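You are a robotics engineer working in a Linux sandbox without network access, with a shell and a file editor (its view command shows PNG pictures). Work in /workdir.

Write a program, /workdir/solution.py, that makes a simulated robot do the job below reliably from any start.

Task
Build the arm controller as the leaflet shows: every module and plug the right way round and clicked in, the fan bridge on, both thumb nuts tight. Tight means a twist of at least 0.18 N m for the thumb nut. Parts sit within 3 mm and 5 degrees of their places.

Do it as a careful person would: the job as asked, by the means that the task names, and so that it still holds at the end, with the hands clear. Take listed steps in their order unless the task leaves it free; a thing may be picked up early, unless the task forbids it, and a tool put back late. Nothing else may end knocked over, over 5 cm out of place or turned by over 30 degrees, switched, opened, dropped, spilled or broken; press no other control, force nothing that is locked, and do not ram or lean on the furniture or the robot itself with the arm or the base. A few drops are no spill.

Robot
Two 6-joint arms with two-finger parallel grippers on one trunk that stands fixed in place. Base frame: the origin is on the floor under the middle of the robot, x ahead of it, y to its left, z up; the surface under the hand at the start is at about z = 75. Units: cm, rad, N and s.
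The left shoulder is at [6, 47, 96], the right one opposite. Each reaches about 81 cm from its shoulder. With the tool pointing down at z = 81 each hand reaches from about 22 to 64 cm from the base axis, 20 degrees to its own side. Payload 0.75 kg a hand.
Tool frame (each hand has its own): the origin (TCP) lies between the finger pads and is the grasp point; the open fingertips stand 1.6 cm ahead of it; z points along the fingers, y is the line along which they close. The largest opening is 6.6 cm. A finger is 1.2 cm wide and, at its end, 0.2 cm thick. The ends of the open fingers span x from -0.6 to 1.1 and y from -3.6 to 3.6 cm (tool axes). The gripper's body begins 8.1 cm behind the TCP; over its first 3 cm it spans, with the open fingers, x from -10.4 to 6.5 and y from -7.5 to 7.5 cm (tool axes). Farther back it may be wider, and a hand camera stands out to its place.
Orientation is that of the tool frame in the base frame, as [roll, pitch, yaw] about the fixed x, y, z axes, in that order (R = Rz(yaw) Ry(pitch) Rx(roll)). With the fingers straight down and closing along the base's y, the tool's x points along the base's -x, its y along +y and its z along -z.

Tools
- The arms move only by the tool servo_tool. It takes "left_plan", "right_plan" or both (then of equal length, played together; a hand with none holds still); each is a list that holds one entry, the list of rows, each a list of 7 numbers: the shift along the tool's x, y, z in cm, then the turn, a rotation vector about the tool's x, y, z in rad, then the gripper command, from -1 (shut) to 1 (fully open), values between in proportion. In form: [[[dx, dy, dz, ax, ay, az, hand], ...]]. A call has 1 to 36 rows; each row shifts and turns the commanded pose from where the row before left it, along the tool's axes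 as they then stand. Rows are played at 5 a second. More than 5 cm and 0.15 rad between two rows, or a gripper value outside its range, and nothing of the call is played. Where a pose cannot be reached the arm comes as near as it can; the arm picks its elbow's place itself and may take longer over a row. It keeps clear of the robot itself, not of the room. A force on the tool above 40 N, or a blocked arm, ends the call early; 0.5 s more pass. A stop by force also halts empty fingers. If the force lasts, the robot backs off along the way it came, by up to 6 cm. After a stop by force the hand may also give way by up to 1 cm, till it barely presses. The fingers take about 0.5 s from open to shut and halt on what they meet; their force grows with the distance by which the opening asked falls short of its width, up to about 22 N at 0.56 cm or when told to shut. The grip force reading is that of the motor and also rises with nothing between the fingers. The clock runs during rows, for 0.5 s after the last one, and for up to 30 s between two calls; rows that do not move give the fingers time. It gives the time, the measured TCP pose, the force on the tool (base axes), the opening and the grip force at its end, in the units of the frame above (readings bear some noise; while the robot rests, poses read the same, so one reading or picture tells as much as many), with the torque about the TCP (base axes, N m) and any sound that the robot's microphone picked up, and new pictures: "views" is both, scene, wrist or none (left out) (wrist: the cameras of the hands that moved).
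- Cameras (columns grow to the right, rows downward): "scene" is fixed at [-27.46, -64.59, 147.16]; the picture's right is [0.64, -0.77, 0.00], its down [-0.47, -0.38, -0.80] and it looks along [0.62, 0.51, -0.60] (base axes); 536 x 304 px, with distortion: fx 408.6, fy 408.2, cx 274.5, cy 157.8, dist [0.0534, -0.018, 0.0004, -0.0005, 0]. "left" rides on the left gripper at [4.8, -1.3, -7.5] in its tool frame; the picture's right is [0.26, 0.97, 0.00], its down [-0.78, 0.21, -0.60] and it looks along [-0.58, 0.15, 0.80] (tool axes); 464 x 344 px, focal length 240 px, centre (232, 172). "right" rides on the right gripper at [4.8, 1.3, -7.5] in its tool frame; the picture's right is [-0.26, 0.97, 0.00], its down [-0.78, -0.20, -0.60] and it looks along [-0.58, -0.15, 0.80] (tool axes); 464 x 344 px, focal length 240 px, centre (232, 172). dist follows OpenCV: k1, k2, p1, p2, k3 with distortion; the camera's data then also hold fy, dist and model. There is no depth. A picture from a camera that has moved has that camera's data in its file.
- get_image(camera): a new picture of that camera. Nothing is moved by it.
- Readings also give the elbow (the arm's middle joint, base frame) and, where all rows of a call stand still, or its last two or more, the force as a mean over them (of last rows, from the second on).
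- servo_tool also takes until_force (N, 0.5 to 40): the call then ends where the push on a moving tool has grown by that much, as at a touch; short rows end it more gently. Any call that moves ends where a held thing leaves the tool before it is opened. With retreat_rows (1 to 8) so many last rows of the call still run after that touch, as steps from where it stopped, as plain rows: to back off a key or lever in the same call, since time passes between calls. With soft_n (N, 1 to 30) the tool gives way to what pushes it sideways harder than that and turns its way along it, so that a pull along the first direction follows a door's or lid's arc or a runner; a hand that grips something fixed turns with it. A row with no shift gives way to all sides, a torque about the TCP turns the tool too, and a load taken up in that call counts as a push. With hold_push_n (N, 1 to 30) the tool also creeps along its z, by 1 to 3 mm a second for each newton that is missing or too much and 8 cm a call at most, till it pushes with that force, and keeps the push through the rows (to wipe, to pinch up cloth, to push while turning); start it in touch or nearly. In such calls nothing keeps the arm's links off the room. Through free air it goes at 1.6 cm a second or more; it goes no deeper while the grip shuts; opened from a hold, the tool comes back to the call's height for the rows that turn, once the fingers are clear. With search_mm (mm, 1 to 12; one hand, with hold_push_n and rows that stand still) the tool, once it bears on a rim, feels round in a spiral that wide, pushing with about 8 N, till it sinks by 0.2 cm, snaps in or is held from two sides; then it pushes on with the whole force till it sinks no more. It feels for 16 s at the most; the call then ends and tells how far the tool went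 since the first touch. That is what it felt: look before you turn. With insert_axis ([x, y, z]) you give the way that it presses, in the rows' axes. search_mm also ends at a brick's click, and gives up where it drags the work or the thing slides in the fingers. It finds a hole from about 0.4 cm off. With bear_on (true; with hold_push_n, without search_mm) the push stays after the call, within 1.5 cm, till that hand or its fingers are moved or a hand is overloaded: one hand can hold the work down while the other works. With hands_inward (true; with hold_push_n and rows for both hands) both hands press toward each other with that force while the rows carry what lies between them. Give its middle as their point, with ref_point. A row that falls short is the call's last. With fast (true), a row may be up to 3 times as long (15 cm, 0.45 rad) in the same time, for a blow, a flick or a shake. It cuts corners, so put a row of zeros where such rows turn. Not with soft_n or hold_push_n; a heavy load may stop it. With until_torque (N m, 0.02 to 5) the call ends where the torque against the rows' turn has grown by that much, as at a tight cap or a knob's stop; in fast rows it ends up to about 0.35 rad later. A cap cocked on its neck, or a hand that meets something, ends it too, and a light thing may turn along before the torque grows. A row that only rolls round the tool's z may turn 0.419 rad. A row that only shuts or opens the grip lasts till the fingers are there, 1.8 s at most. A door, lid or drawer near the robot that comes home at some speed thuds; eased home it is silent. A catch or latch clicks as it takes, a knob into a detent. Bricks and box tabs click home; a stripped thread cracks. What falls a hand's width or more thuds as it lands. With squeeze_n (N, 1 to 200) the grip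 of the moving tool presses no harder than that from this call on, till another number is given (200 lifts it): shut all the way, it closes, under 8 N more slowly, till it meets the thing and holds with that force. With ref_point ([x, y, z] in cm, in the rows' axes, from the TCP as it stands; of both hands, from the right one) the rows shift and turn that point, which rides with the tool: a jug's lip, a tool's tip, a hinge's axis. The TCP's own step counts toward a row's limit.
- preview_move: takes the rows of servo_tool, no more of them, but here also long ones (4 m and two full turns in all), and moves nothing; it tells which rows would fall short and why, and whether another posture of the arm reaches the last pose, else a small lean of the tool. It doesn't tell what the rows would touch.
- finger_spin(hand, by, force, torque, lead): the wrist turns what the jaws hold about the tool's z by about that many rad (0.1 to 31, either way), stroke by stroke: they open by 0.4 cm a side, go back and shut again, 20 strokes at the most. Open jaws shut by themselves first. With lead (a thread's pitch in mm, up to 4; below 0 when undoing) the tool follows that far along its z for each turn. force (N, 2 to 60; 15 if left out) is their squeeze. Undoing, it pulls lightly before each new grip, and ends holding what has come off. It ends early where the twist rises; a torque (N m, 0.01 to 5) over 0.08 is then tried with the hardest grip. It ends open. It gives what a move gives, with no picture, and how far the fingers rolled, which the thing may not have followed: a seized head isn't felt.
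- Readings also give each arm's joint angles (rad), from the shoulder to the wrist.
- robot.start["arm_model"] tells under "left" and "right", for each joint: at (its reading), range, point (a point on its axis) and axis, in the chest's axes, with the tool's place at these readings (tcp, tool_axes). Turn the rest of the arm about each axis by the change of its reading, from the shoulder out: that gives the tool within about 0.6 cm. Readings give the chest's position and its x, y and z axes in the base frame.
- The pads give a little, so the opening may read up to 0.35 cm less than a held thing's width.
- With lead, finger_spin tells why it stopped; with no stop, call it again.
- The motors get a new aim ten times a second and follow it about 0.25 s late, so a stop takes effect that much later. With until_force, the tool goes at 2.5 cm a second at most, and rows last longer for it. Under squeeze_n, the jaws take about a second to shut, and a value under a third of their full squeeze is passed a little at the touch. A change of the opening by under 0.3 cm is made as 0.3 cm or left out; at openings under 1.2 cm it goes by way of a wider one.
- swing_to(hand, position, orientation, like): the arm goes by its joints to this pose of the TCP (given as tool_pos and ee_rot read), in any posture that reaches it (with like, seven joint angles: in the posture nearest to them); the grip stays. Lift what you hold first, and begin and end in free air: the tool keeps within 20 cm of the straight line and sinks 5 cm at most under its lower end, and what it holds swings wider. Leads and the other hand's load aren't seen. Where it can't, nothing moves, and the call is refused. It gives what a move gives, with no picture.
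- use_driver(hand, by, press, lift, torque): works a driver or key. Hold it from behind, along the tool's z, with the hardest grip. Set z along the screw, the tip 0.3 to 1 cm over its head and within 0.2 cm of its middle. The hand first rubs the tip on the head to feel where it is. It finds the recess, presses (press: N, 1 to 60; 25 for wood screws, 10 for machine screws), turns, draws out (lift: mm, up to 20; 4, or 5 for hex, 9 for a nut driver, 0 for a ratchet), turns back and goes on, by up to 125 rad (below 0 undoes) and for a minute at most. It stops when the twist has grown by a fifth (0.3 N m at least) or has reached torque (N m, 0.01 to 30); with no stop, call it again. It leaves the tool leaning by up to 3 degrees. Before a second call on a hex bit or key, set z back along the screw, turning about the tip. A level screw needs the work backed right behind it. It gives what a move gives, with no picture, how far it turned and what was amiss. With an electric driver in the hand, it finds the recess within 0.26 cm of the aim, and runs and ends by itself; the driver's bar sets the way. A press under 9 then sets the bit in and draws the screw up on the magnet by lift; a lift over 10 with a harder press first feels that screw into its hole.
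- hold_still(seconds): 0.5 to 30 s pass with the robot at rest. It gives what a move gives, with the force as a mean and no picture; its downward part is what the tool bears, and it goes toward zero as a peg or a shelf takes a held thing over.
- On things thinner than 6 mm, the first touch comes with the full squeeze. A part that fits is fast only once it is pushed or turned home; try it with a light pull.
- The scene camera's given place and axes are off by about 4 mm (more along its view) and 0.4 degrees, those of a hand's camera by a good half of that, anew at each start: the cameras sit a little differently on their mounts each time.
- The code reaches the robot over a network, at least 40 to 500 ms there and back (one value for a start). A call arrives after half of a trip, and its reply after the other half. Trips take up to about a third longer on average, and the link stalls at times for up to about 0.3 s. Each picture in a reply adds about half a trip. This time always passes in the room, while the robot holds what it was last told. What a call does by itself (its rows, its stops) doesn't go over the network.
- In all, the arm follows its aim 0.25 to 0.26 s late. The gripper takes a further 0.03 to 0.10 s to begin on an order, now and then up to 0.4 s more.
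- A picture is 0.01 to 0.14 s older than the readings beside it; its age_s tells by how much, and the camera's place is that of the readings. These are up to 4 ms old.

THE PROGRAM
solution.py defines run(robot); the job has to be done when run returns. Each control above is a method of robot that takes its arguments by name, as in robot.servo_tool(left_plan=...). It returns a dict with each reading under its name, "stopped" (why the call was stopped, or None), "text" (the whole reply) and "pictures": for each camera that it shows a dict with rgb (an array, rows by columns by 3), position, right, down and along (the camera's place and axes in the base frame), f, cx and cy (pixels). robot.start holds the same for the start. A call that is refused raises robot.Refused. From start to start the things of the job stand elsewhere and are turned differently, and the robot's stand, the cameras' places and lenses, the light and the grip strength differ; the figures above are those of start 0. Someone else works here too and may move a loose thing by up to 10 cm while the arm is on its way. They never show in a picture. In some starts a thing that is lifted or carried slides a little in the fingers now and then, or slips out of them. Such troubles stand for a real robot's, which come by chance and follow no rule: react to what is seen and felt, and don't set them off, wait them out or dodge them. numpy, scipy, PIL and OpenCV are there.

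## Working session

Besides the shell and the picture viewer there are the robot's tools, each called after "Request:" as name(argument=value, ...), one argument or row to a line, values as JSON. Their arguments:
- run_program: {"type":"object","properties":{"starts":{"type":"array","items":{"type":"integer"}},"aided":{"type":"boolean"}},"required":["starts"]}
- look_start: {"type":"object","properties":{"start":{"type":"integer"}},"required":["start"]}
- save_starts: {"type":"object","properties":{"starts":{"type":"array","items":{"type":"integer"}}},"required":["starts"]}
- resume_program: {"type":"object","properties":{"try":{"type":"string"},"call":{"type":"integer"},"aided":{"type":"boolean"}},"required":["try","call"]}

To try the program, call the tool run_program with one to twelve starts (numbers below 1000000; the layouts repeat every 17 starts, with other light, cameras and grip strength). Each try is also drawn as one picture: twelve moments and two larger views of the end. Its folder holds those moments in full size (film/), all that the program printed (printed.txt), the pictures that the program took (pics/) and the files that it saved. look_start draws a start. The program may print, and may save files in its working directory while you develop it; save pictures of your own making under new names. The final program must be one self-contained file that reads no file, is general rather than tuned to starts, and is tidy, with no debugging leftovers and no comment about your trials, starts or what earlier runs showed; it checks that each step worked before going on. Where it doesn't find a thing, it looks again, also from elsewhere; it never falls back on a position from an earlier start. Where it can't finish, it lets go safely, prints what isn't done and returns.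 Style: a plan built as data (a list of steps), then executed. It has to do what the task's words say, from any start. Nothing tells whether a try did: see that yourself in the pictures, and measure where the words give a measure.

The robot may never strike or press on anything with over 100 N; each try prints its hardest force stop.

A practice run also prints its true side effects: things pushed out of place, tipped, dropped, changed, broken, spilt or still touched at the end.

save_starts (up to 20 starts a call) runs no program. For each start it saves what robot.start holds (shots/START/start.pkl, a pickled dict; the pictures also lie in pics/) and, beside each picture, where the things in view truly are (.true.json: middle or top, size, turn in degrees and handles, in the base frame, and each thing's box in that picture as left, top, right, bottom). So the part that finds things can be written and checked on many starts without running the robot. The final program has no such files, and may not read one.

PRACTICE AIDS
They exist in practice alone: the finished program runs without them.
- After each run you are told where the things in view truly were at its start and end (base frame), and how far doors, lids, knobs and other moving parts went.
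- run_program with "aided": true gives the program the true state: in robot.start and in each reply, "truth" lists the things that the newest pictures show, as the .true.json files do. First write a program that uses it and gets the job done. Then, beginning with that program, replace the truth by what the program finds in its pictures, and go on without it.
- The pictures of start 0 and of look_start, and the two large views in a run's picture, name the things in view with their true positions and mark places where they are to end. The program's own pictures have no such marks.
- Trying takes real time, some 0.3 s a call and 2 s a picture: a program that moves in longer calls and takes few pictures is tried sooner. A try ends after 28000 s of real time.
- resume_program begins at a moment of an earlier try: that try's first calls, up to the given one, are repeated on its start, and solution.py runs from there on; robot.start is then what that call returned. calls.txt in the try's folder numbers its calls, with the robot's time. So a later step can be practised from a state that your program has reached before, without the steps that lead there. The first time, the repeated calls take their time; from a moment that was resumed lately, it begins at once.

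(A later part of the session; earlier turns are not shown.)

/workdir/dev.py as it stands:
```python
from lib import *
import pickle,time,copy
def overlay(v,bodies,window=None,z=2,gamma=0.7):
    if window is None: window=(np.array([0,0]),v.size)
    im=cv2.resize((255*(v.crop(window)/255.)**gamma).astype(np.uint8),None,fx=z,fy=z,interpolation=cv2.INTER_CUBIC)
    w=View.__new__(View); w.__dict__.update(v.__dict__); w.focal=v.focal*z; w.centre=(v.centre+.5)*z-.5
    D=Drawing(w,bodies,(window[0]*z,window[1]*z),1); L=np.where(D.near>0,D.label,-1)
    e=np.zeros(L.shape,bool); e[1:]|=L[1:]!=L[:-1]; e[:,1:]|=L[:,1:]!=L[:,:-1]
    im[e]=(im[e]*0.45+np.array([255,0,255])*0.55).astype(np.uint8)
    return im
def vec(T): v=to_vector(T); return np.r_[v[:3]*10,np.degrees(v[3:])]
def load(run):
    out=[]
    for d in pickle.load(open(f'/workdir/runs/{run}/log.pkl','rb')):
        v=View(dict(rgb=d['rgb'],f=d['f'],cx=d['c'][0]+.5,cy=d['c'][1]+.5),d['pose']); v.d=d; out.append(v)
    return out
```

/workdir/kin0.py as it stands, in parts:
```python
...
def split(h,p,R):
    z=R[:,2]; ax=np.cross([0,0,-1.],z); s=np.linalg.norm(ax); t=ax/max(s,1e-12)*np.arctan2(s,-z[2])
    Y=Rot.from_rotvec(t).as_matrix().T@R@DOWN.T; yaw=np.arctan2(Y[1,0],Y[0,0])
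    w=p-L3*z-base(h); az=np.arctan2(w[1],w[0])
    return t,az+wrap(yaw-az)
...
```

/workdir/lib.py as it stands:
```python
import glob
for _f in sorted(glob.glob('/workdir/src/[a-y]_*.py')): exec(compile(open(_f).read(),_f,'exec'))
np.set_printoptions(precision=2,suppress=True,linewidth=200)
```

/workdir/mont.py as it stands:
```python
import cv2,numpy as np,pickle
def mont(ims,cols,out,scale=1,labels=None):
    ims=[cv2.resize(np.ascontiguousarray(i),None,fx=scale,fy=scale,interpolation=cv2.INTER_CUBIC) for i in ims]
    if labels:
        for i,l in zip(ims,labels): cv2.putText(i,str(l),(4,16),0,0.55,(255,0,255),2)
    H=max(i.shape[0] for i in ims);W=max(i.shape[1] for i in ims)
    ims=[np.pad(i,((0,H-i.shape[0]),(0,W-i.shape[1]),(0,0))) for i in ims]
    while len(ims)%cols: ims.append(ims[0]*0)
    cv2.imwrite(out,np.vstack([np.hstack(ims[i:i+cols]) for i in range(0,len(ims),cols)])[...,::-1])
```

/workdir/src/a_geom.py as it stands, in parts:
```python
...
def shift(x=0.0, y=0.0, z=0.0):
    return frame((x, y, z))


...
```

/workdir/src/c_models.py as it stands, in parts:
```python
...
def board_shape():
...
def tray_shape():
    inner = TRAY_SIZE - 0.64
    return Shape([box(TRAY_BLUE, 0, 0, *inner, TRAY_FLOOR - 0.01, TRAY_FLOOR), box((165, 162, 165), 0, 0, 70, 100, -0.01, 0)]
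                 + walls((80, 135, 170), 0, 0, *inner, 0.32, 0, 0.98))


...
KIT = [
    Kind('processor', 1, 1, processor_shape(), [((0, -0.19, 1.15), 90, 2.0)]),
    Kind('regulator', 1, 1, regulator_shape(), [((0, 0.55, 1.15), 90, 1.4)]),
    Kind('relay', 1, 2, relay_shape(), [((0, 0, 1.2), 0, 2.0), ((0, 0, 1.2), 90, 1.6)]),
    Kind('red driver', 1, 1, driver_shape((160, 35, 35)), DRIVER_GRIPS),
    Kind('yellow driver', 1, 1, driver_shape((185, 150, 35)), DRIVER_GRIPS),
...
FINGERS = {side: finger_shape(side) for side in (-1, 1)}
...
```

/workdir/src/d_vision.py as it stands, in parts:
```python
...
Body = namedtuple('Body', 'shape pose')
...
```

View /workdir/runs/025_start6/film.png

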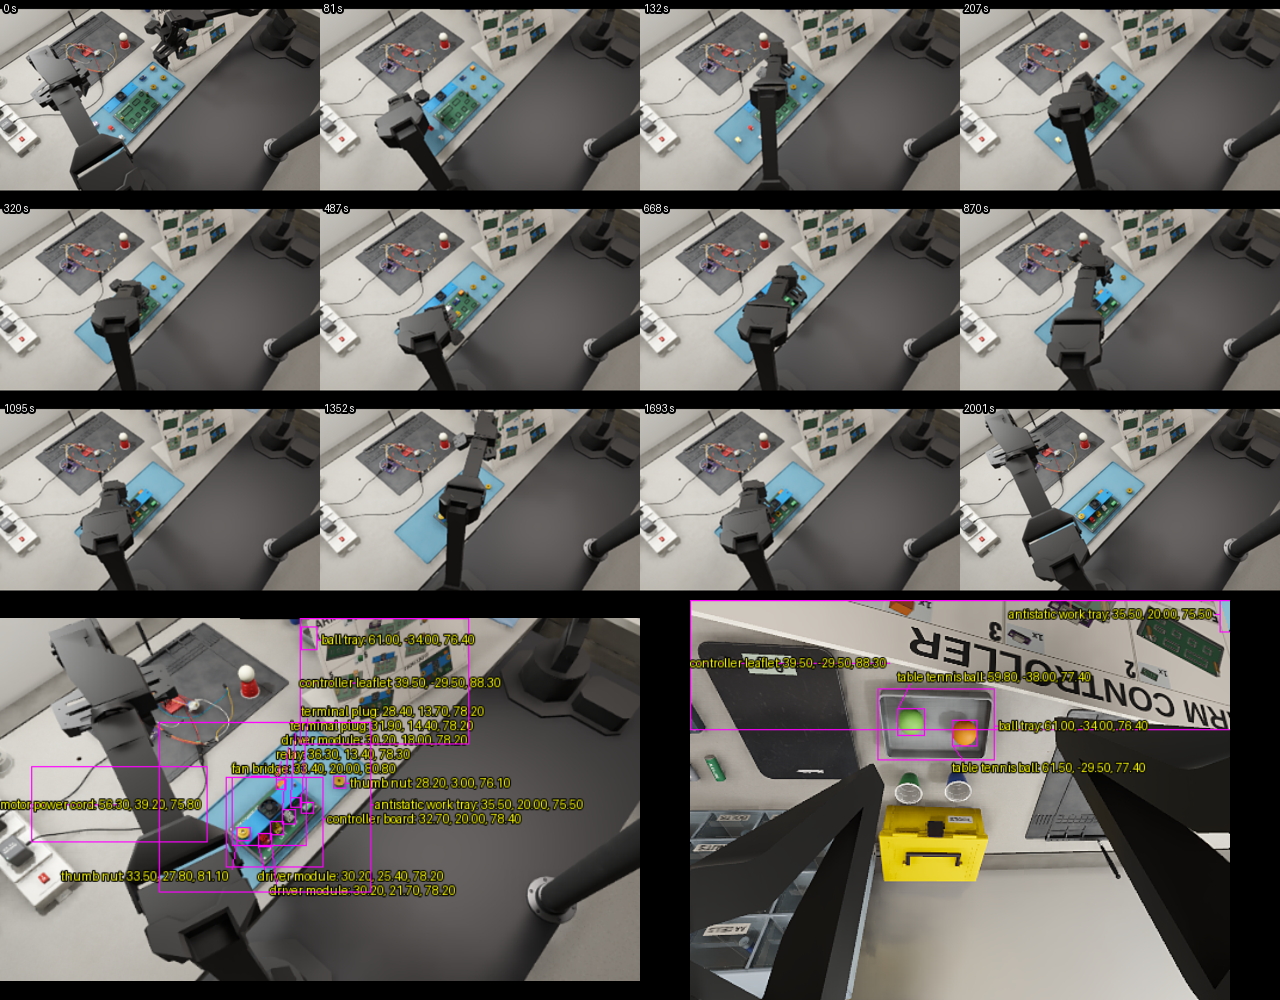

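```bash
cd /workdir && ls -la --time-style=full-iso runs/025_start6 | head -20; ls -la --time-style=full-iso solution.py; cat > lg.sh <<'EOF'
#!/bin/bash
# lg.sh run  : compact log
sed -E 's/"(left|right) joints allow[^"]*",? ?//' runs/$1*/log.txt | grep -v '! [0-9]* \[\] ' | sed -E 's/ +/ /g; s/\[ /[/g' | cut -c1-${2:-200}
EOF
chmod +x lg.sh; ./lg.sh 025 | sed -n '/white driver.*GRIP/,$p' | grep -v '^ look' | head -190; grep -rl "pop" runs/*/*.txt | head -20
```

```text
total 82276
drwxr-xr-x  4 agent agent     4096 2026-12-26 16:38:09.216904601 +0000 .
drwxr-xr-x 35 agent agent     4096 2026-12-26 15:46:57.360775036 +0000 ..
-rw-r--r--  1 agent agent    22903 1970-01-01 00:00:00.000000000 +0000 calls.txt
drwxr-xr-x  2 agent agent     4096 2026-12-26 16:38:08.852904586 +0000 film
-rw-r--r--  1 agent agent  1270748 1970-01-01 00:00:00.000000000 +0000 film.png
-rw-r--r--  1 agent agent 82722906 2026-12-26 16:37:11.124902151 +0000 log.pkl
-rw-r--r--  1 agent agent   113728 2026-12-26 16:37:11.055814654 +0000 log.txt
drwxr-xr-x  2 agent agent    12288 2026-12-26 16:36:49.690079352 +0000 pics
-rw-r--r--  1 agent agent      391 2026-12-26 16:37:11.124902151 +0000 printed.txt
-rw-r--r--  1 agent agent    75711 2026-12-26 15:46:57.367604028 +0000 solution.py
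-rw-r--r-- 1 agent agent 75711 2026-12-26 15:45:56.295932186 +0000 solution.py
== plug_in ('white driver', 'GRIP') t 321
 route white driver 0.1 left 0.1s
pick white driver left yaw 180 tilt 0.00 at [29.14 33.73 75.4 ] call 176
 follow white driver 0.70 1.00 [-0.1 0.1 0.1 0. 0. -1. ]
 follow white driver 0.67 1.00 [-0.1 -0.2 0.1 0. -0. 0.3]
 ease 7 steps, left -0.01 [-0.4 0.2] F [0.3 -0.3 2.6]
 holds w 1.30 [0.4 0. 0.1 0. -0. 0. ]
 in hand [1.1 -0.1 0.7 -0.2 -2.1 0.1]
 in hand [2.1 -0.1 1. -0.3 -5.5 0.1]
 ease 8 steps, left 0.58 [-0.1 -0.3] F [0.1 1. 9.6]
 in hand [2.2 -0.1 1.1 -0.1 -5.6 0.5]
 in hand [2.5 -0. 1.3 -0.1 -6.6 0.5]
 ease 12 steps, left 0.50 [-0.3 -0.1] F [-4.8 6.2 10.7]
 in hand [2.6 0. 1.5 0.2 -6.5 0.6]
 in hand [2.8 0.1 1.6 0.2 -7.1 0.6]
 ease 4 steps, left 0.54 [-0.2 -0.2] F [-0.5 -0.1 11.5]
 in hand [2.7 0.1 1.6 0.4 -6.6 0.7]
 in hand [3. 0.2 1.9 0.5 -7.8 0.7]
 ease 12 steps, left 0.56 [0. -0.1] F [-4.4 4.3 9.4]
 in hand [2.8 0.2 1.8 0.5 -7.1 0.6]
 in hand [2.8 0.2 1.8 0.5 -6.9 0.6]
 ease 4 steps, left 0.55 [-0.5 -0.4] F [1.4 -1.2 8. ]
 in hand [2.6 0.2 1.7 0.6 -6.3 0.5]
 in hand [2.6 0.2 1.9 0.6 -6.4 0.5]
 ease 13 steps, left 0.57 [-0.9 0.5] F [-8.2 8.3 7.9]
## setback: the white driver does not go in
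 in hand [1.7 0.1 1.9 0.3 -3.6 0.5]
 ease 4 steps, left 0.21 [-0.4 1. ] F [0.2 0.5 7.4]
 route white driver 0.1 left 0.1s
pick white driver left yaw 180 tilt 0.00 at [28.64 32.19 75.4 ] call 296
 follow white driver 0.73 1.00 [-1.2 -0.3 0.1 -0. -0. -2.3]
 follow white driver 0.67 1.00 [0.5 0.2 0.2 0. -0. 0.9]
 ease 8 steps, left 0.04 [-0.1 -0.3] F [0.8 -0.8 1.8]
 holds w 1.30 [0. 0. -0.4 0. 0. 0. ]
 in hand [0.6 -0.2 -0. -0.5 -2.5 -0.4]
 in hand [1.2 -0.2 0.1 -0.9 -4.7 -0.6]
 ease 17 steps, left 0.04 [0.9 -0.1] F [-3.4 4. 11.6]
 ! 332 ['heard: snap'] F [0.35 -0.17 17.01] T -0.06
 press 2 steps click F [0.35 -0.17 17.01] moved [-0.2 -0. -1.1]
 inspect white driver 0.83 1.00 [0.1 0.2 0.4 -0.1 0.3 0.3]
== plug_in ('terminal plug', 'inner terminal') t 547
 route terminal plug 0.9 left 0.1s
 route terminal plug 0.4 left 0.1s
pick terminal plug left yaw 90 tilt 0.00 at [28.84 6.65 75.4 ] call 335
 follow terminal plug 0.79 1.00 [1.5 -1.3 0.1 0. -0. 0.2]
 follow terminal plug 0.77 1.00 [-0.5 -0. 0.1 -0. -0. -0.5]
 ease 8 steps, left 0.07 [-0.8 0.4] F [0.4 -0.8 1.8]
 holds w 1.28 [-0. -0.5 -0.7 -0.2 0. -0. ]
 in hand [-0.2 -0.9 -0.4 -1.9 -0.1 0.2]
 in hand [-0.1 -0.7 -0.2 -1. -0. 0.4]
 ease 15 steps, left 0.15 [0.3 -0.6] F [-3. 4.3 8.3]
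 ! 373 ['heard: snap'] F [-0.06 0.02 20.26] T 0.01
 press 3 steps click F [-0.06 0.02 20.26] moved [-0.1 0.2 -1.2]
 inspect terminal plug 0.77 0.99 [0.1 0.3 0.8 0.8 -0.8 -0.2]
== plug_in ('terminal plug', 'outer terminal') t 611
 route terminal plug 0.9 left 0.1s
pick terminal plug left yaw 90 tilt 0.12 at [28.87 -0.27 75.4 ] call 376
 follow terminal plug 0.79 1.00 [1. -2. 0.1 0. -0. -0.5]
 follow terminal plug 0.78 1.00 [-0.2 0.3 -0. -0. -0. -0.3]
 ease 12 steps, left -0.10 [-1.1 0.6] F [-1.7 0.6 1.7]
 holds w 1.28 [0. -0.5 1. 0.5 -0. -0. ]
 in hand [-0.1 -0.7 1.4 -0.3 0. 0.3]
 in hand [-0.2 -0.8 1.6 -0.5 0. 0.6]
 ease 8 steps, left 0.07 [0.6 -0.9] F [-4.9 7.8 13.1]
 ! 410 ['heard: snap'] F [0.15 -0.1 18.08] T 0.06
 press 2 steps click F [0.15 -0.1 18.08] moved [-0.4 0.5 -0.6]
 inspect terminal plug 0.81 0.99 [0.1 -0.1 0.7 -0. -0.7 -0.2]
== lay_on_studs ('fan bridge',) t 666
 route fan bridge 0.0 left 0.1s
pick fan bridge left yaw 0 tilt 0.00 at [43.86 20.32 75.38] call 413
 follow fan bridge 0.68 0.94 [1.5 -0.1 0.3 0.1 0.1 0. ]
 follow fan bridge 0.68 0.85 [-0.5 -0.3 -0.1 0.1 0. 0.1]
 ease 11 steps, left -0.12 [-0.3 0.4] F [-0.2 -0.5 1.1]
 holds w 3.89 [0.2 0. 1.2 0. 0.4 0. ]
 in hand [0.6 0.2 1.2 0.4 -0.2 -0.2]
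 in hand [0.6 0.2 1.2 0.4 -0.2 -0.2]
 ease 16 steps, left -0.03 [0.7 -0.3] F [-1. 2. 9.7]
 inspect fan bridge 0.74 0.95 [-0. 1.2 -0.4 -0.2 0.2 -0.1]
== screw_on ('thumb nut', 'first stud') t 728
 route thumb nut 3.5 left 0.1s
 route thumb nut 0.3 left 0.2s
pick thumb nut left yaw -90 tilt 0.00 at [36.21 6.61 75.44] call 456
 follow thumb nut 0.72 1.00 [-1.2 0.7 0. 0. 0. 3.5]
 follow thumb nut 0.71 1.00 [-0.5 0.4 -0.1 0. 0. 1.3]
 ease 8 steps, left -0.00 [-0.9 0.7] F [-2.8 3. 0.9]
 holds w 2.42 [-0. -1. 0.1 -1.2 0. -0. ]
 ! 471 ['stopped in row 7 (left hand): the held thing left the tool; the commanded pose is now the measured one'] F [-1.9 1. -0.9] T -0.04
## setback: the thumb nut slipped out of the fingers
 found thumb nut [48.4 -192.9 -0. -0. 0. -1.3]
 route thumb nut 9.0 left 0.1s
 route thumb nut 3.1 left 0.1s
pick thumb nut left yaw 180 tilt 0.00 at [38.5 0.94 75.4 ] call 476
 follow thumb nut 0.59 1.00 [2.5 0.1 -0.2 0. -0. 2.8]
 follow thumb nut 0.60 1.00 [-0.1 0.4 -0.3 0. -0. -0.2]
 ease 9 steps, left 0.07 [-0.5 -1.7] F [0. 0.6 2.2]
 holds w 2.42 [0.7 -0. -0.7 -0. 0.3 0. ]
 in hand [0.9 0.1 -1.7 0.4 -3. -0. ]
 in hand [0.5 0. -2.3 0.8 -4.1 -0. ]
 ease 11 steps, left -0.27 [0.3 -0.9] F [0.5 -0.7 2.1]
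 press 4 steps NO CLICK F [1.35 -0.91 7.87] moved [-1.3 0.7 -6.2]
 roll -2.29 -> 2.68 T 0.060 F [2.3 -1.2 6.8] w 2.42 moved [1.7 1.6 -0.7]
## setback: the thumb nut is not to be seen in its place
 route thumb nut 4.3 left 0.1s
pick thumb nut left yaw 90 tilt 0.00 at [36.01 -0.33 75.42] call 538
 follow thumb nut 0.67 1.00 [-0.3 0.3 0. 0. 0. -1. ]
 follow thumb nut 0.59 1.00 [-0.1 -0.1 0. 0. 0. 0.2]
 ease 10 steps, left 0.04 [0.1 -1.2] F [0.7 -0.9 1.5]
 holds w 2.48 [-0. 1.2 -0.4 0.3 -0. -0. ]
 in hand [-0.2 1.4 -0.9 -2.2 -0.4 -0. ]
 in hand [-0.2 1.6 -1.1 -1.9 -0.5 -0.2]
 ease 3 steps, left 0.69 [2.2 -2. ] F [1.3 -0.9 10.6]
 in hand [-0.3 1.8 -1.4 -2.1 -0.7 -0.2]
 in hand [-0.3 1.9 -1.5 -1.5 -0.7 -0.4]
 ease 3 steps, left 0.65 [0.5 -0.4] F [-0.5 -0.7 9.1]
 in hand [-0.3 2.1 -1.6 -1.8 -0.8 -0.6]
 in hand [-0.3 2.1 -1.7 -1.3 -0.8 -0.8]
 ease 7 steps, left 0.62 [-0.6 -0. ] F [-4.2 2.8 7.5]
 in hand [-0.3 2.2 -1.8 -1.6 -0.9 -0.9]
 in hand [-0.3 2.2 -1.8 -1.3 -0.9 -1.1]
 ease 6 steps, left 0.58 [0.5 0.2] F [-5.3 5. 11.7]
 in hand [-0.3 2.3 -1.9 -1.3 -1. -1.3]
 in hand [-0.3 2.4 -2. -1.3 -0.9 -1.5]
 ease 5 steps, left 0.56 [-0.5 0.4] F [-2.3 1.8 7.2]
 in hand [-0.3 2.4 -2. -1.3 -1. -1.5]
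 in hand [-0.3 2.4 -2. -1.1 -1. -1.7]
 ease 10 steps, left 0.55 [0.3 0.4] F [-3. 4.2 7.7]
## setback: the thumb nut does not go in
 in hand [-0.3 2.3 -1.7 -1.2 -1. -1.9]
 ease 6 steps, left -0.23 [-0.1 1.1] F [-2. 4.9 11.3]
 route thumb nut 0.6 left 0.3s
pick thumb nut left yaw 90 tilt 0.00 at [30.71 1.98 75.4 ] call 657
 follow thumb nut 0.63 1.00 [0.2 0.4 0. 0. -0. -2.1]
 follow thumb nut 0.60 1.00 [-0.1 0. 0. 0. 0. -0.2]
 ease 8 steps, left 0.06 [-1. 2.4] F [-1.9 1.8 1.5]
 holds w 2.48 [0. -2.4 -0.6 -0.3 0. -0. ]
 ! 673 ['stopped in row 6 (left hand): the held thing left the tool; the commanded pose is now the measured one'] F [-0.6 -0.7 -2.4] T 0.02
## setback: the thumb nut slipped out of the fingers
 found thumb nut [-25.2 -176.6 -0. 0. 0. 0.6]
 route thumb nut 0.6 left 0.2s
pick thumb nut left yaw 90 tilt 0.00 at [30.84 2.43 75.4 ] call 690
 follow thumb nut 0.63 1.00 [-0.1 0.9 0. 0. 0. -1.3]
 follow thumb nut 0.59 1.00 [-0.4 0.4 0. 0. -0. 0.8]
 ease 7 steps, left -0.06 [-1. 2.2] F [-1.4 3.7 1. ]
 holds w 2.48 [-0. -2.3 0.6 -1. 0. -0. ]
 in hand [-0.2 -2. 0.2 -3.4 -0.5 0.1]
 in hand [-0.2 -1.8 0. -3. -0.7 -0.1]
 ease 6 steps, left 0.66 [1.3 -1.3] F [3.3 -1.6 7.1]
 in hand [-0.2 -1.7 -0.2 -3.3 -0.9 -0.1]
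 in hand [-0.2 -1.5 -0.3 -2.8 -1.1 -0.2]
 ease 5 steps, left 0.62 [0.4 0.7] F [0.4 1.5 8.2]
 in hand [-0.2 -1.4 -0.4 -3. -1.3 -0.2]
 in hand [-0.2 -1.3 -0.5 -2.7 -1.5 -0.4]
 ease 3 steps, left 0.61 [0.5 -0.4] F [1.1 -1.2 7.1]
 in hand [-0.2 -1.3 -0.6 -2.8 -1.5 -0.5]
 in hand [-0.2 -1.2 -0.6 -2.3 -1.6 -0.6]
 ease 6 steps, left 0.58 [0.3 -0.1] F [-4.7 2.2 7.8]
 in hand [-0.2 -1.2 -0.7 -2.6 -1.7 -0.7]
 in hand [-0.2 -1.1 -0.7 -2.2 -1.7 -0.9]
 ease 7 steps, left 0.58 [0.2 0.2] F [-3.9 2.6 9.5]
 in hand [-0.2 -1.1 -0.8 -2.4 -1.8 -0.9]
 in hand [-0.2 -1.1 -0.8 -2.1 -1.9 -1. ]
 ease 5 steps, left 0.54 [-0.6 0.9] F [-5.6 4.9 7.3]
## setback: the thumb nut does not go in
 in hand [-0.1 -1.3 -0.5 -2.4 -1.7 -1. ]
 ease 6 steps, left -0.20 [-0.4 0.4] F [-1.3 3.7 9. ]
 route thumb nut 0.8 left 0.3s
pick thumb nut left yaw 0 tilt 0.00 at [29.21 1.87 75.4 ] call 806
 follow thumb nut 0.71 1.00 [1.1 0.6 0.3 0. -0. -1.8]
 follow thumb nut 0.69 1.00 [0. -0. 0.1 0. -0. -3.3]
 ease 6 steps, left -0.02 [-0.8 2.9] F [-0.6 1.1 1.5]
 holds w 2.42 [1. -0. 0.2 0. -0.4 0. ]
 ! 820 ['stopped in row 6 (left hand): the held thing left the tool; the commanded pose is now the measured one'] F [-2. 2.5 0.6] T 0.02
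## setback: the thumb nut slipped out of the fingers
## not done: the first thumb nut, the second thumb nut
runs/022_start1/printed.txt
runs/022_start12/printed.txt
runs/022_start2/printed.txt
runs/022_start5/printed.txt
runs/022_start6/printed.txt
runs/022_start7/printed.txt
runs/025_start6/log.txt
```

```bash
cd /workdir && for d in runs/*; do echo "$d $(stat -c %y $d/solution.py | cut -c12-19) $(ls -t --time-style=+%T -l $d/pics | tail -1 | awk '{print $6}') $(stat -c %y $d/printed.txt | cut -c12-19) $(wc -l < $d/calls.txt) calls $(ls $d/pics | wc -l) pics, last: $(tail -1 $d/calls.txt | cut -c1-40)"; done; nproc; free -g | head -2; df -h /workdir | tail -1
```

```text
runs/002_start0 12:27:06 00:00:00 12:28:55 34 calls 66 pics, last: 34 73.0 s servo_tool
runs/004_start105 12:35:33 00:00:00 12:41:36 171 calls 130 pics, last: 171 297.4 s servo_tool
runs/005_start105 12:43:46 00:00:00 12:50:36 229 calls 118 pics, last: 229 402.2 s servo_tool
runs/006_start105 13:17:43 00:00:00 13:23:54 306 calls 6 pics, last: 306 406.4 s hold_still
runs/007_start105 13:27:59 00:00:00 13:29:14 41 calls 30 pics, last: 41 56.3 s get_image
runs/008_start105 13:30:46 00:00:00 13:40:42 252 calls 114 pics, last: 252 401.9 s servo_tool
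runs/009_start105 13:43:32 00:00:00 13:47:02 79 calls 50 pics, last: 79 142.7 s get_image
runs/010_start105 13:48:33 00:00:00 14:03:24 579 calls 6 pics, last: 579 982.8 s servo_tool
runs/011_start105 14:06:36 00:00:00 14:09:52 80 calls 6 pics, last: 80 135.0 s get_image
runs/012_start105 14:11:32 00:00:00 14:12:08 78 calls 2 pics, last: 78 113.5 s get_image
runs/013_start105 14:13:36 00:00:00 14:15:20 100 calls 2 pics, last: 100 149.3 s servo_tool
runs/014_start105 14:17:35 00:00:00 14:18:28 90 calls 6 pics, last: 90 132.2 s get_image
runs/015_start105 14:20:06 00:00:00 14:26:07 101 calls 12 pics, last: 101 380.7 s get_image
runs/016_start105 14:26:59 00:00:00 14:35:47 214 calls 16 pics, last: 214 506.0 s get_image
runs/017_start105 14:39:42 00:00:00 14:47:39 230 calls 22 pics, last: 230 318.1 s get_image
runs/018_start105 14:49:36 00:00:00 14:51:28 103 calls 6 pics, last: 103 126.9 s servo_tool
runs/019_start105 14:52:53 00:00:00 14:53:59 67 calls 6 pics, last: 67 83.2 s servo_tool
runs/020_start105 14:55:26 00:00:00 14:57:41 112 calls 6 pics, last: 112 165.7 s servo_tool
runs/021_start105 15:01:09 00:00:00 15:19:22 953 calls 6 pics, last: 953 1243.4 s servo_tool
runs/022_start1 15:32:48 00:00:00 15:32:49  calls 6 pics, last: 
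runs/022_start12 15:32:48 00:00:00 15:32:49  calls 6 pics, last: 
runs/022_start2 15:32:26 00:00:00 15:32:28  calls 6 pics, last: 
runs/022_start5 15:32:26 00:00:00 15:32:28  calls 6 pics, last: 
runs/022_start6 15:32:26 00:00:00 15:32:28  calls 6 pics, last: 
runs/022_start7 15:32:26 00:00:00 15:32:28  calls 6 pics, last: 
runs/023_start5 15:34:18 00:00:00 15:34:53 18 calls 20 pics, last: 18 36.8 s servo_tool
runs/024_start1 15:35:56 00:00:00 15:36:29 18 calls 20 pics, last: 18 33.1 s servo_tool
runs/024_start12 15:35:54 00:00:00 15:36:46 27 calls 26 pics, last: 27 56.2 s servo_tool
runs/024_start2 15:35:53 00:00:00 15:36:26 18 calls 20 pics, last: 18 32.6 s servo_tool
runs/024_start22 15:36:20 00:00:00 15:36:50 18 calls 20 pics, last: 18 31.3 s servo_tool
runs/024_start6 15:36:17 00:00:00 15:36:50 18 calls 20 pics, last: 18 36.4 s servo_tool
runs/024_start7 15:35:55 00:00:00 15:36:29 18 calls 20 pics, last: 18 34.4 s servo_tool
runs/025_start6 15:46:57 00:00:00 16:37:11 994 calls 350 pics, last: 994 2001.0 s servo_tool
2
               total        used        free      shared  buff/cache   available
Mem:               3           0           3           0           0           3
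/dev/vda        252G  2.0G   80G   3% /bash: runs/022_start1/calls.txt: No such file or directory
tail: cannot open 'runs/022_start1/calls.txt' for reading: No such file or directory
bash: runs/022_start12/calls.txt: No such file or directory
tail: cannot open 'runs/022_start12/calls.txt' for reading: No such file or directory
bash: runs/022_start2/calls.txt: No such file or directory
tail: cannot open 'runs/022_start2/calls.txt' for reading: No such file or directory
bash: runs/022_start5/calls.txt: No such file or directory
tail: cannot open 'runs/022_start5/calls.txt' for reading: No such file or directory
bash: runs/022_start6/calls.txt: No such file or directory
tail: cannot open 'runs/022_start6/calls.txt' for reading: No such file or directory
bash: runs/022_start7/calls.txt: No such file or directory
tail: cannot open 'runs/022_start7/calls.txt' for reading: No such file or directory
```

```bash
cd /workdir && grep -E '! (49[0-9]|5[0-3][0-9]) |ease|press|roll|look (6[0-9]|7[0-9]) ' runs/025_start6/log.txt | sed -E 's/"(left|right) joints allow[^"]*",? ?//; s/ +/ /g' | sed -n '/! 500/,/! 538/p' | cut -c1-120; head -5 runs/025_start6/calls.txt; ls old
```

```text
 ! 500 [] F [-2.4 2.1 -0.8] T 0.02
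 look 76 left board 0.76 [ 0.2 0.1 -0.4 0. 0.1 0.1] sd [0.2 0.1 0.2]
 ! 501 [] F [-2.7 1.4 0.8] T 0.04
 ! 502 [] F [-0.8 0.9 1.2] T 0.04
 ! 503 [] F [0.2 0.2 0.3] T -0.01
 ! 504 [] F [ 1.1 -0.3 1.5] T -0.02
 ! 505 [] F [ 1.9 -1.5 0.9] T 0.02
 ! 506 [] F [ 0.3 -0.7 0. ] T -0.02
 ! 507 [] F [-0.1 -0.1 1.4] T 0.0
 ! 508 [] F [-1. -1.2 2. ] T -0.04
 ! 509 [] F [ 0.1 -0.9 2.4] T -0.01
 ! 510 [] F [0.5 0.6 1.8] T 0.01
 ! 511 [] F [ 0.5 -0.7 2.1] T 0.0
 ease 11 steps, left -0.27 [ 0.3 -0.9] F [ 0.5 -0.7 2.1]
 ! 512 [] F [ 0.74 -0.35 2.01] T -0.01
 ! 513 [] F [ 1.95 -1.02 2.15] T 0.0
 ! 514 [] F [ 1.07 -0.38 7.27] T -0.03
 ! 515 [] F [ 1.35 -0.91 7.87] T 0.03
 press 4 steps NO CLICK F [ 1.35 -0.91 7.87] moved [-1.3 0.7 -6.2]
 ! 516 [] F [ 2.3 -1.2 6.8] T 0.06
 roll -2.29 -> 2.68 T 0.060 F [ 2.3 -1.2 6.8] w 2.42 moved [ 1.7 1.6 -0.7]
 ! 517 [] F [-1.96 1.04 2.3 ] T 0.03
 ! 518 [] F [-1.14 0.72 -0.03] T 0.0
 ! 519 [] F [-1.1 1.9 0. ] T -0.03
 look 77 left board 0.58 [-0.3 1. -0.5 0.4 0.2 0. ] sd [0.1 0.1 0.1]
 ! 520 [] F [-1.31 0.88 -0.17] T -0.01
 ! 521 [] F [-1.12 0.82 -0.21] T -0.01
 ! 522 [] F [ 0.4 1.2 -3.2] T -0.05
 ! 523 [] F [-0.4 0.4 -3.6] T -0.02
 ! 524 [] F [ 0. 0.2 -2.9] T 0.03
 look 78 left board 0.69 [-0.4 -0.4 0.6 -0.1 -0.1 -0. ] sd [0.5 0.5 0.3]
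 ! 525 [] F [ 3.3 -1.6 1.1] T -0.02
 look 79 left board 0.71 [ 0.2 0.7 -0.7 -0. -0.2 0. ] sd [0.5 0.5 0.4]
 ! 526 [] F [-3.2 5.4 -1.4] T -0.03
 ! 527 [] F [ 4.5 -4.2 -0.4] T 0.01
 ! 528 [] F [ 5.1 -1.1 -0.5] T 0.03
 ! 529 [] F [-4.1 5.7 0.2] T -0.04
 ! 530 [] F [ 3.2 -4. -0.3] T -0.03
 ! 531 [] F [ 4.2 -2. -0.7] T 0.01
 ! 532 [] F [-1.7 4.9 -1.2] T -0.04
 ! 533 [] F [ 4.3 -2.8 0.1] T 0.01
 ! 534 [] F [ 3.4 -0.6 0.5] T -0.03
 ! 535 [] F [-3.4 4.7 -1.1] T 0.01
 ! 536 [] F [ 4.5 -5.1 0.6] T -0.01
 ! 537 [] F [ 4.1 -2.5 0.2] T 0.0
 ! 538 [] F [-3.5 6. -1.8] T 0.0
1 2.7 s servo_tool
2 6.3 s servo_tool
3 8.8 s servo_tool
4 9.1 s get_image
5 11.9 s servo_tool
dev.py
src
```

```bash
cd /workdir && for r in 014 015 018 019 020; do echo "--- $r"; cut -c1-190 runs/${r}*/printed.txt | grep -v "joints allow" | head -28; done
```

```text
--- 014
  [-0.51 -0.18 55.85 -0.38 -0.23 -0.58] pos [33.81 -2.57 82.8 ] F [-2.9, -3.4, 12.5] [-2.99, -4.0, 12.24] T [-0.31, 0.2, 0.0] w 2.43 g 30.1 None []
[0.38282583943937354, 0.004747397255705721, 1.829810838567866]
  [ -0.15   0.07  55.55  -1.62  -0.55 -40.15] pos [33.95 -2.78 82.77] F [-5.3, -6.5, 6.5] [-2.18, -2.38, 9.95] T [0.05, 0.0, 0.05] w 2.43 g 30.3 None []
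  [  0.42   0.07  55.2   -2.74  -0.65 -80.26] pos [33.94 -3.04 82.74] F [-1.4, -0.9, 11.0] [-2.67, -3.01, 10.06] T [-0.11, 0.19, 0.09] w 2.44 g 29.9 None []
  [   0.72   -0.22   54.91   -3.91   -0.84 -120.35] pos [33.75 -3.22 82.72] F [-0.7, -0.5, 9.2] [-2.11, -2.02, 9.74] T [-0.17, 0.1, 0.04] w 2.44 g 30.3 None []
  [   0.55   -0.45   54.74   -5.38   -0.86 -160.84] pos [33.47 -3.21 82.71] F [-1.0, 0.6, 9.2] [-1.27, -0.67, 9.54] T [-0.2, 0.03, 0.05] w 2.43 g 29.8 None []
look right nut_turned agree 0.63 corr [-0.71 -1.24 -0.44 -0.75  0.11  0.04] sd [0.12 0.08 0.12 0.09 0.16 0.08]
  inhand nut agree 0.51 moved [-0.07 -0.35 -0.05 -0.11  1.14  0.07] sd [0.36 0.21 0.44 1.   1.28 1.39]
[  -1.33   -0.39   55.48   -3.27    0.04 -160.96]
saved 123.9
  [  -1.39   -0.31   55.48   -3.13   -0.05 -160.97] pos [33.28 -3.21 82.78] F [-2.0, -3.6, 2.3] [-3.09, -3.06, 1.92] T [-0.06, 0.17, 0.03] w 2.43 g 30.1 None []
  [  -1.29   -0.31   55.58   -3.13   -0.05 -160.97] pos [33.29 -3.21 82.79] F [-2.7, -2.7, -3.3] [-2.64, -3.1, -3.79] T [-0.15, 0.09, 0.01] w 2.43 g 30.0 None []
  [  -0.61    0.08   56.47   -2.83   -0.06 -160.97] pos [33.36 -3.17 82.87] F [-2.9, -6.4, -8.7] [-4.04, -5.74, -8.25] T [0.0, -0.08, 0.05] w 2.43 g 30.1 None []
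  [  -0.32    0.18   56.77   -2.83   -0.06 -160.97] pos [33.39 -3.16 82.9 ] F [-4.3, -4.5, -9.2] [-3.46, -4.75, -8.7] T [-0.17, -0.09, 0.0] w 2.43 g 29.9 None []
  [   3.15    1.16   57.74   -2.1     0.43 -161.15] pos [33.72 -3.08 83.  ] F [1.4, 2.3, -10.0] [0.46, 0.64, -9.2] T [-0.26, -0.02, 0.05] w 2.43 g 29.8 None []
look right nut_pulled agree 0.48 corr [-1.06 -3.74  0.71 -0.48 -0.49  0.28] sd [0.12 0.09 0.15 0.09 0.15 0.09]
  inhand nut agree 0.53 moved [ 0.13  0.08 -0.18 -0.05 -0.5   0.02] sd [0.35 0.21 0.43 1.   1.25 1.37]
[  -0.24    1.83   56.93   -2.63   -0.98 -161.4 ]
--- 015
  [  -1.49   -0.41   55.68   -3.13   -0.05 -160.97] pos [33.27 -3.22 82.8 ] F [-4.8, -5.9, -1.1] [-4.1, -5.05, 0.43] T [0.06, 0.02, 0.0] w 2.43 g 30.2 None []
  open pos [33.47 -3.2  82.86] F [-2.1, -2.0, -0.3] [-2.07, -2.92, -0.39] T [-0.05, 0.07, 0.0] w 3.54 g 0.2 None []
  back pos [33.89 -3.04 83.04] F [0.1, 0.6, 0.8] None T [-0.08, 0.05, 0.01] w 3.54 g 0.1 None []
look right nut_free agree 0.55 corr [0.63 0.73 0.29 0.05 0.1  0.13] sd [0.13 0.12 0.18 0.11 0.13 0.07]
  part nut agree 0.77 moved [-0.48  0.   -0.63  0.01 -0.02 -0.  ] sd [0.14 0.15 0.36 0.17 0.17 0.17]
[-0.48  0.01 54.87  0.01 -0.02 -0.  ]
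[ 2.49 -2.26  1.45]
[ 2.2  -1.23  1.44]
[ 0.85 -0.02  1.44]
[-0.03  0.5   1.43]
[0.18 0.71 0.53]
[-0.46 -0.06 -0.15]
  201.5 pos [33.52 -3.05 83.3 ] F [1.3, 1.7, -1.0] [0.74, 1.62, -1.07] T [0.05, -0.01, -0.01] w 6.59 g 0.0 None ['fingers rolled: 12.043', 'strokes: 5']
[1.018, 0.73, 0.0, 1.216, 0.003, 1.199, 2.733] [ 0.03 -2.31  9.11]
look right nut_spun agree 0.71 corr [-0.04 -0.45 -0.45 -0.33 -0.19  0.03] sd [0.21 0.09 0.16 0.08 0.19 0.08]
  part nut agree 0.52 moved [-0.34  0.23 -0.44  0.    0.    0.  ] sd [0.14 0.19 0.38 0.17 0.17 0.17]
[-0.82  0.23 54.42  0.02 -0.02 -0.  ]
  264.2 pos [33.18 -2.77 82.35] F [-1.7, -0.9, -0.3] [-1.38, -2.58, -1.3] T [0.09, 0.0, -0.03] w 5.95 g 0.1 None ['fingers rolled: 8.203', 'strokes: 6']
[1.023, 0.754, 0.0, 1.206, 0.01, 1.19, 2.522] [-3.05  0.14  0.12]
look right nut_spun agree 0.64 corr [ 1.12  2.06 -0.5  -0.36 -0.01 -0.5 ] sd [0.19 0.08 0.13 0.08 0.19 0.08]
  part nut agree 0.50 moved [-0.09 -0.01 -1.16  0.02 -0.   -0.  ] sd [0.1  0.21 0.35 0.17 0.17 0.17]
[-0.9   0.22 53.27  0.04 -0.03 -0.  ]
  327.5 pos [33.31 -2.9  82.2 ] F [-2.5, -3.9, -0.3] [-1.84, -3.03, -0.39] T [0.06, -0.07, -0.01] w 5.86 g 0.1 None ['fingers rolled: 8.552', 'strokes: 6']
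[1.021, 0.742, 0.0, 1.234, 0.012, 1.168, 2.651] [-1.58 -1.   -0.21]
look right nut_spun agree 0.62 corr [ 1.3   2.15 -0.19 -0.28  0.1  -0.52] sd [0.18 0.08 0.14 0.08 0.19 0.09]
  part nut agree 0.49 moved [-0.13  0.11 -1.41  0.    0.    0.  ] sd [0.12 0.2  0.36 0.17 0.17 0.17]
[-1.03  0.34 51.86  0.04 -0.02 -0.  ]
  380.4 pos [33.05 -3.26 82.23] F [-1.8, -2.6, 0.1] [-1.66, -3.04, 0.45] T [0.01, 0.04, -0.02] w 5.88 g 0.0 the twist at the wrist rose to the torque asked for ['fingers rolled: 7.505', 'str
--- 018
1 c   3 q [ 2  1  2  0 -3  0] p [ 0.1  0.1 -0.9] [0.1, 0.8, 2.0]
1 c   6 q [ 2 12  2  0  4  0] p [-1.  -1.5 -6.6] [-2.8, -4.6, 0.4]
1 c   9 q [ 2 14  0  0  4  0] p [-1.2 -1.5 -7.8] [-2.4, -2.8, 1.4]
1 c  12 q [ 2 14  0  0 -1  2] p [-1.3 -0.3 -7.7] [1.1, 1.1, 2.1]
1 c  15 q [ 4 17  2  0 -1  3] p [-1.5 -0.3 -9. ] [-1.3, -1.5, 0.4]
1 c  18 q [ 4 21  2  0 -1  3] p [ -1.7  -0.4 -11.2] [-2.1, -2.3, 0.5]
1 c  15 q [ 4 21  2  0  0  3] p [ -1.9  -0.6 -11.3] [-2.0, -3.2, -0.6]
1 c  12 q [ 5 21 -2  0  6  5] p [ -2.7  -0.7 -10.3] [-2.8, -5.3, -1.0]
1 c   9 q [ 5 21 -4 -1  7  5] p [ -2.7  -0.6 -10.2] [1.3, 0.3, 1.0]
1 c   6 q [ 5 21 -4 -1  6  5] p [ -2.6  -0.5 -10.3] [-0.1, 1.5, -0.1]
1 c   3 q [ 5 21 -4 -1  9  5] p [ -2.9  -0.9 -10.1] [-1.9, -3.9, -1.6]
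1 c   0 q [ 5 21 -4  0  6  5] p [ -2.6   0.  -10. ] [-0.1, -0.3, -0.8]
1 c  -3 q [ 5 21 -5  0 11  5] p [-3.2 -0.7 -9.3] [-1.6, -1.9, -1.0]
1 c  -6 q [ 5 21 -7  2 11  5] p [-3.3 -0.3 -9. ] [1.3, 2.8, -0.5]
1 c  -9 q [ 5 21 -7  2 11  5] p [-3.3 -0.3 -8.7] [1.0, 0.9, -0.5]
1 c -12 q [ 5 21 -4  2  2  5] p [-2.5  0.7 -9.5] [5.0, 7.0, -0.9]
1 c  -9 q [ 5 19 -2  0  2  5] p [-2.2  0.3 -9.4] [1.4, 3.9, -1.6]
1 c  -6 q [ 5 19 -2  0  2  5] p [-2.2  0.3 -9.2] [2.9, 4.2, -0.3]
1 c  -3 q [ 5 19 -2  0  6  5] p [-2.9 -0.6 -9.2] [1.9, 2.7, -1.1]
1 c   0 q [ 5 19 -2  0  6  5] p [-2.9 -0.6 -9.1] [1.6, 2.2, -0.3]
2 c   3 q [ 5 19 -2  0  6  5] p [-2.9 -0.6 -9.1] [2.5, 4.0, -0.1]
2 c   6 q [ 5 17 -2  0  6  5] p [-3.  -0.7 -9.2] [2.4, 3.5, 0.7]
2 c   9 q [ 5 17  0  0  9  5] p [-3.4 -1.6 -9.4] [-0.9, -0.9, -1.2]
2 c  12 q [ 5 17  0  0  9  5] p [-3.4 -1.5 -9.4] [1.5, 2.5, 0.8]
2 c  15 q [ 5 17  5  0  4  5] p [ -3.8  -2.  -11. ] [-0.2, 0.9, -0.1]
2 c  18 q [ 5 17 10  0  2  5] p [ -4.1  -2.8 -12.4] [2.7, 2.4, 0.6]
2 c  15 q [ 5 17 10  0  2  5] p [ -4.2  -2.8 -12.4] [1.3, 2.0, -0.2]
2 c  12 q [ 5 17 10  0  6  5] p [ -4.7  -3.2 -12.4] [-2.7, -2.8, -0.1]
--- 019
zero q [ 0  0  0  0 -2  0] p [ 0.1 -0.   0.4 -1.   0.  -0. ] [1.3, 2.5, 1.3]
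zero q [ 0  0  1  0 -2  0] p [ 0.  -0.2  0.7 -0.   2.   0. ] [1.4, 1.2, 0.3]
zero q [ 0  0  1  0 -2  0] p [ 0.1 -0.3  0.9 -0.   2.   0. ] [-0.2, 0.2, 0.6]
zero q [ 0  0  1  0 -3  0] p [ 0.2 -0.4  1.1 -0.   2.   0. ] [0.5, 1.0, 0.6]
tiny q [ 0  0  3  0 -3  0] p [ 0.4 -0.3  1.4 -0.   2.   0. ] [1.1, 1.1, 1.4]
tiny q [ 2  0  3  0 -3  0] p [ 0.5 -0.3  1.6 -0.   2.   0. ] [0.1, 0.9, 1.1]
tiny q [ 2  0  3  2 -3  0] p [ 0.5 -0.4  1.7 -0.   2.   0. ] [0.6, 0.2, 0.6]
tiny q [ 2  2  3  2 -3  0] p [ 0.6 -0.4  1.9 -0.   2.   0. ] [0.6, 0.5, 2.0]
tiny q [ 2  2  3  2 -3  0] p [ 0.6 -0.5  1.9  2.   2.   0. ] [0.6, 0.7, -0.7]
tiny q [ 2  2  3  2 -3  0] p [ 0.6 -0.5  2.   2.   4.   0. ] [0.4, -0.3, 0.9]
0.1mm q [ 2  2  5  2 -3  0] p [ 0.7 -0.5  2.2  2.   4.   0. ] [-0.1, 0.6, 0.9]
0.1mm q [ 2  2  5  2 -3  0] p [ 0.7 -0.5  2.2  2.   4.   0. ] [-0.8, -1.6, 0.9]
0.1mm q [ 2  2  3  2 -3  0] p [ 0.7 -0.5  2.2  2.   4.   0. ] [-0.6, -1.4, -0.4]
0.1mm q [ 2  2  3  2 -3  0] p [ 0.7 -0.5  2.2  2.   4.   0. ] [-2.4, -2.5, 0.1]
0.1mm q [ 2  2  3  2 -3  0] p [ 0.7 -0.4  2.2  2.   4.   0. ] [-0.4, -3.0, 0.0]
0.1mm q [ 2  2  3  2 -3  0] p [ 0.7 -0.3  2.2  2.   4.   0. ] [-0.8, -1.6, 0.0]
z0.3 q [ 2  2  3  2 -3  0] p [ 0.8 -0.3  2.2  2.   4.   0. ] [-1.5, -2.0, -0.2]
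z0.6 q [ 2  2  3  2 -3  0] p [ 0.8 -0.3  2.2  2.   4.   0. ] [-0.2, -0.9, -1.3]
z0.9 q [ 2  2  3  2 -3  0] p [ 0.8 -0.2  2.2  2.   4.   0. ] [-0.7, -1.3, -0.7]
z1.2 q [ 2  2  1  2 -3  0] p [ 0.8 -0.2  2.3  2.   4.   0. ] [-0.2, -0.8, 0.0]
z1.5 q [ 2  2  1  2 -3  0] p [ 0.8 -0.2  2.3  2.   4.   0. ] [-0.9, -1.1, 0.0]
z1.8 q [ 2  3  1  2 -3  0] p [ 0.8 -0.1  2.3  2.   4.   0. ] [-1.4, -1.8, 0.7]
z2.1 q [ 2  3  1  2 -3  0] p [ 0.8 -0.1  2.4  2.   4.   0. ] [-0.3, 0.0, 0.1]
z2.4 q [ 2  3  1  2 -3  0] p [ 1.  -0.1  2.7  2.   4.   0. ] [0.0, -0.7, 0.5]
z2.7 q [ 2  3  1  2 -5  0] p [ 0.9  0.3  2.8 -0.   2.   0. ] [-0.5, -0.7, 0.9]
z3.0 q [ 2  3  1  2 -5  0] p [ 0.9  0.3  2.9 -0.   2.   0. ] [-1.1, -1.4, 0.7]
z3.3 q [ 2  3  1  2 -5  0] p [ 0.9  0.4  3.  -0.   2.   0. ] [-0.9, -1.0, 0.0]
z3.6 q [ 2  3  1  2 -7  0] p [ 0.7  0.9  2.7 -1.   2.   0. ] [-0.9, -0.8, 1.3]
--- 020
3 1.5:0,2,0|0.0  3.0:0,2,0|0.1  4.5:0,2,-2|0.0  6.0:0,2,-2|0.0  7.5:2,-7,-5|-1.0  9.0:2,-7,-5|-1.0  10.5:2,-7,-5|-0.9  12.0:2,-7,-5|-0.9  13.5:2,-7,-5|-0.9  15.0:2,-7,-5|-0.8  16.5:4,-13,-5|
1 0.2:0,0,-5|0.0  0.5:0,0,-5|0.0  0.8:0,0,-5|0.0  1.0:0,0,-5|0.1  1.2:0,0,-5|0.1  1.5:0,2,-5|0.1  1.8:0,2,-5|0.2  2.0:0,2,-5|0.2  2.2:0,2,-5|0.3  2.5:0,2,-5|0.3  2.7:0,2,-5|0.4  3.0:2,2,-4|0
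5 1.5:4,2,-2|1.4  3.0:4,2,-2|1.4  4.5:4,2,-2|1.4  6.0:4,2,-2|1.3  7.5:2,2,1|1.4  9.0:2,2,1|0.9  10.5:2,2,3|0.9  12.0:2,2,3|0.9  13.5:2,4,3|0.9  15.0:2,4,7|0.9  16.5:2,4,7|0.8  18.0:0,4,7|0.8
```

```bash
cd /workdir && cat > ov.py <<'EOF'
# ov.py run look name[,name] ... : overlays of looks round a thing
from dev import *
from mont import mont
import sys,glob
run=glob.glob(f'/workdir/runs/{sys.argv[1]}*')[0].split('/')[-1]
V=load(run); SH={k.name:k.shape for k in KIT}; SH['board']=board_shape(); SH['tray']=tray_shape()
def bodies(v): return [Body(SH[n],p) for n,p in v.d['things'] if p is not None]+[Body(FINGERS[s],v.d['tool']@shift(y=s*v.d['w']/2)) for s in (-1,1)]
if __name__=='__main__':
    ims=[];lab=[]; mode=sys.argv[2]; z=int(sys.argv[3])
    for a in sys.argv[4:]:
        v=V[int(a)]
        w=None if mode=='full' else (np.array([150,100]),np.array([330,270])) if mode=='hand' else tuple(np.array(list(map(int,mode.split(',')))).reshape(2,2))
        ims+= [overlay(v,[],w,z),overlay(v,bodies(v),w,z)]; lab+=[a,a]
    mont(ims,2 if mode=='full' else 4,'v/a.png',1,lab)
EOF
export OMP_NUM_THREADS=1; python3 ov.py 025 full 1 75 76 77
```

```text
(no output)
```

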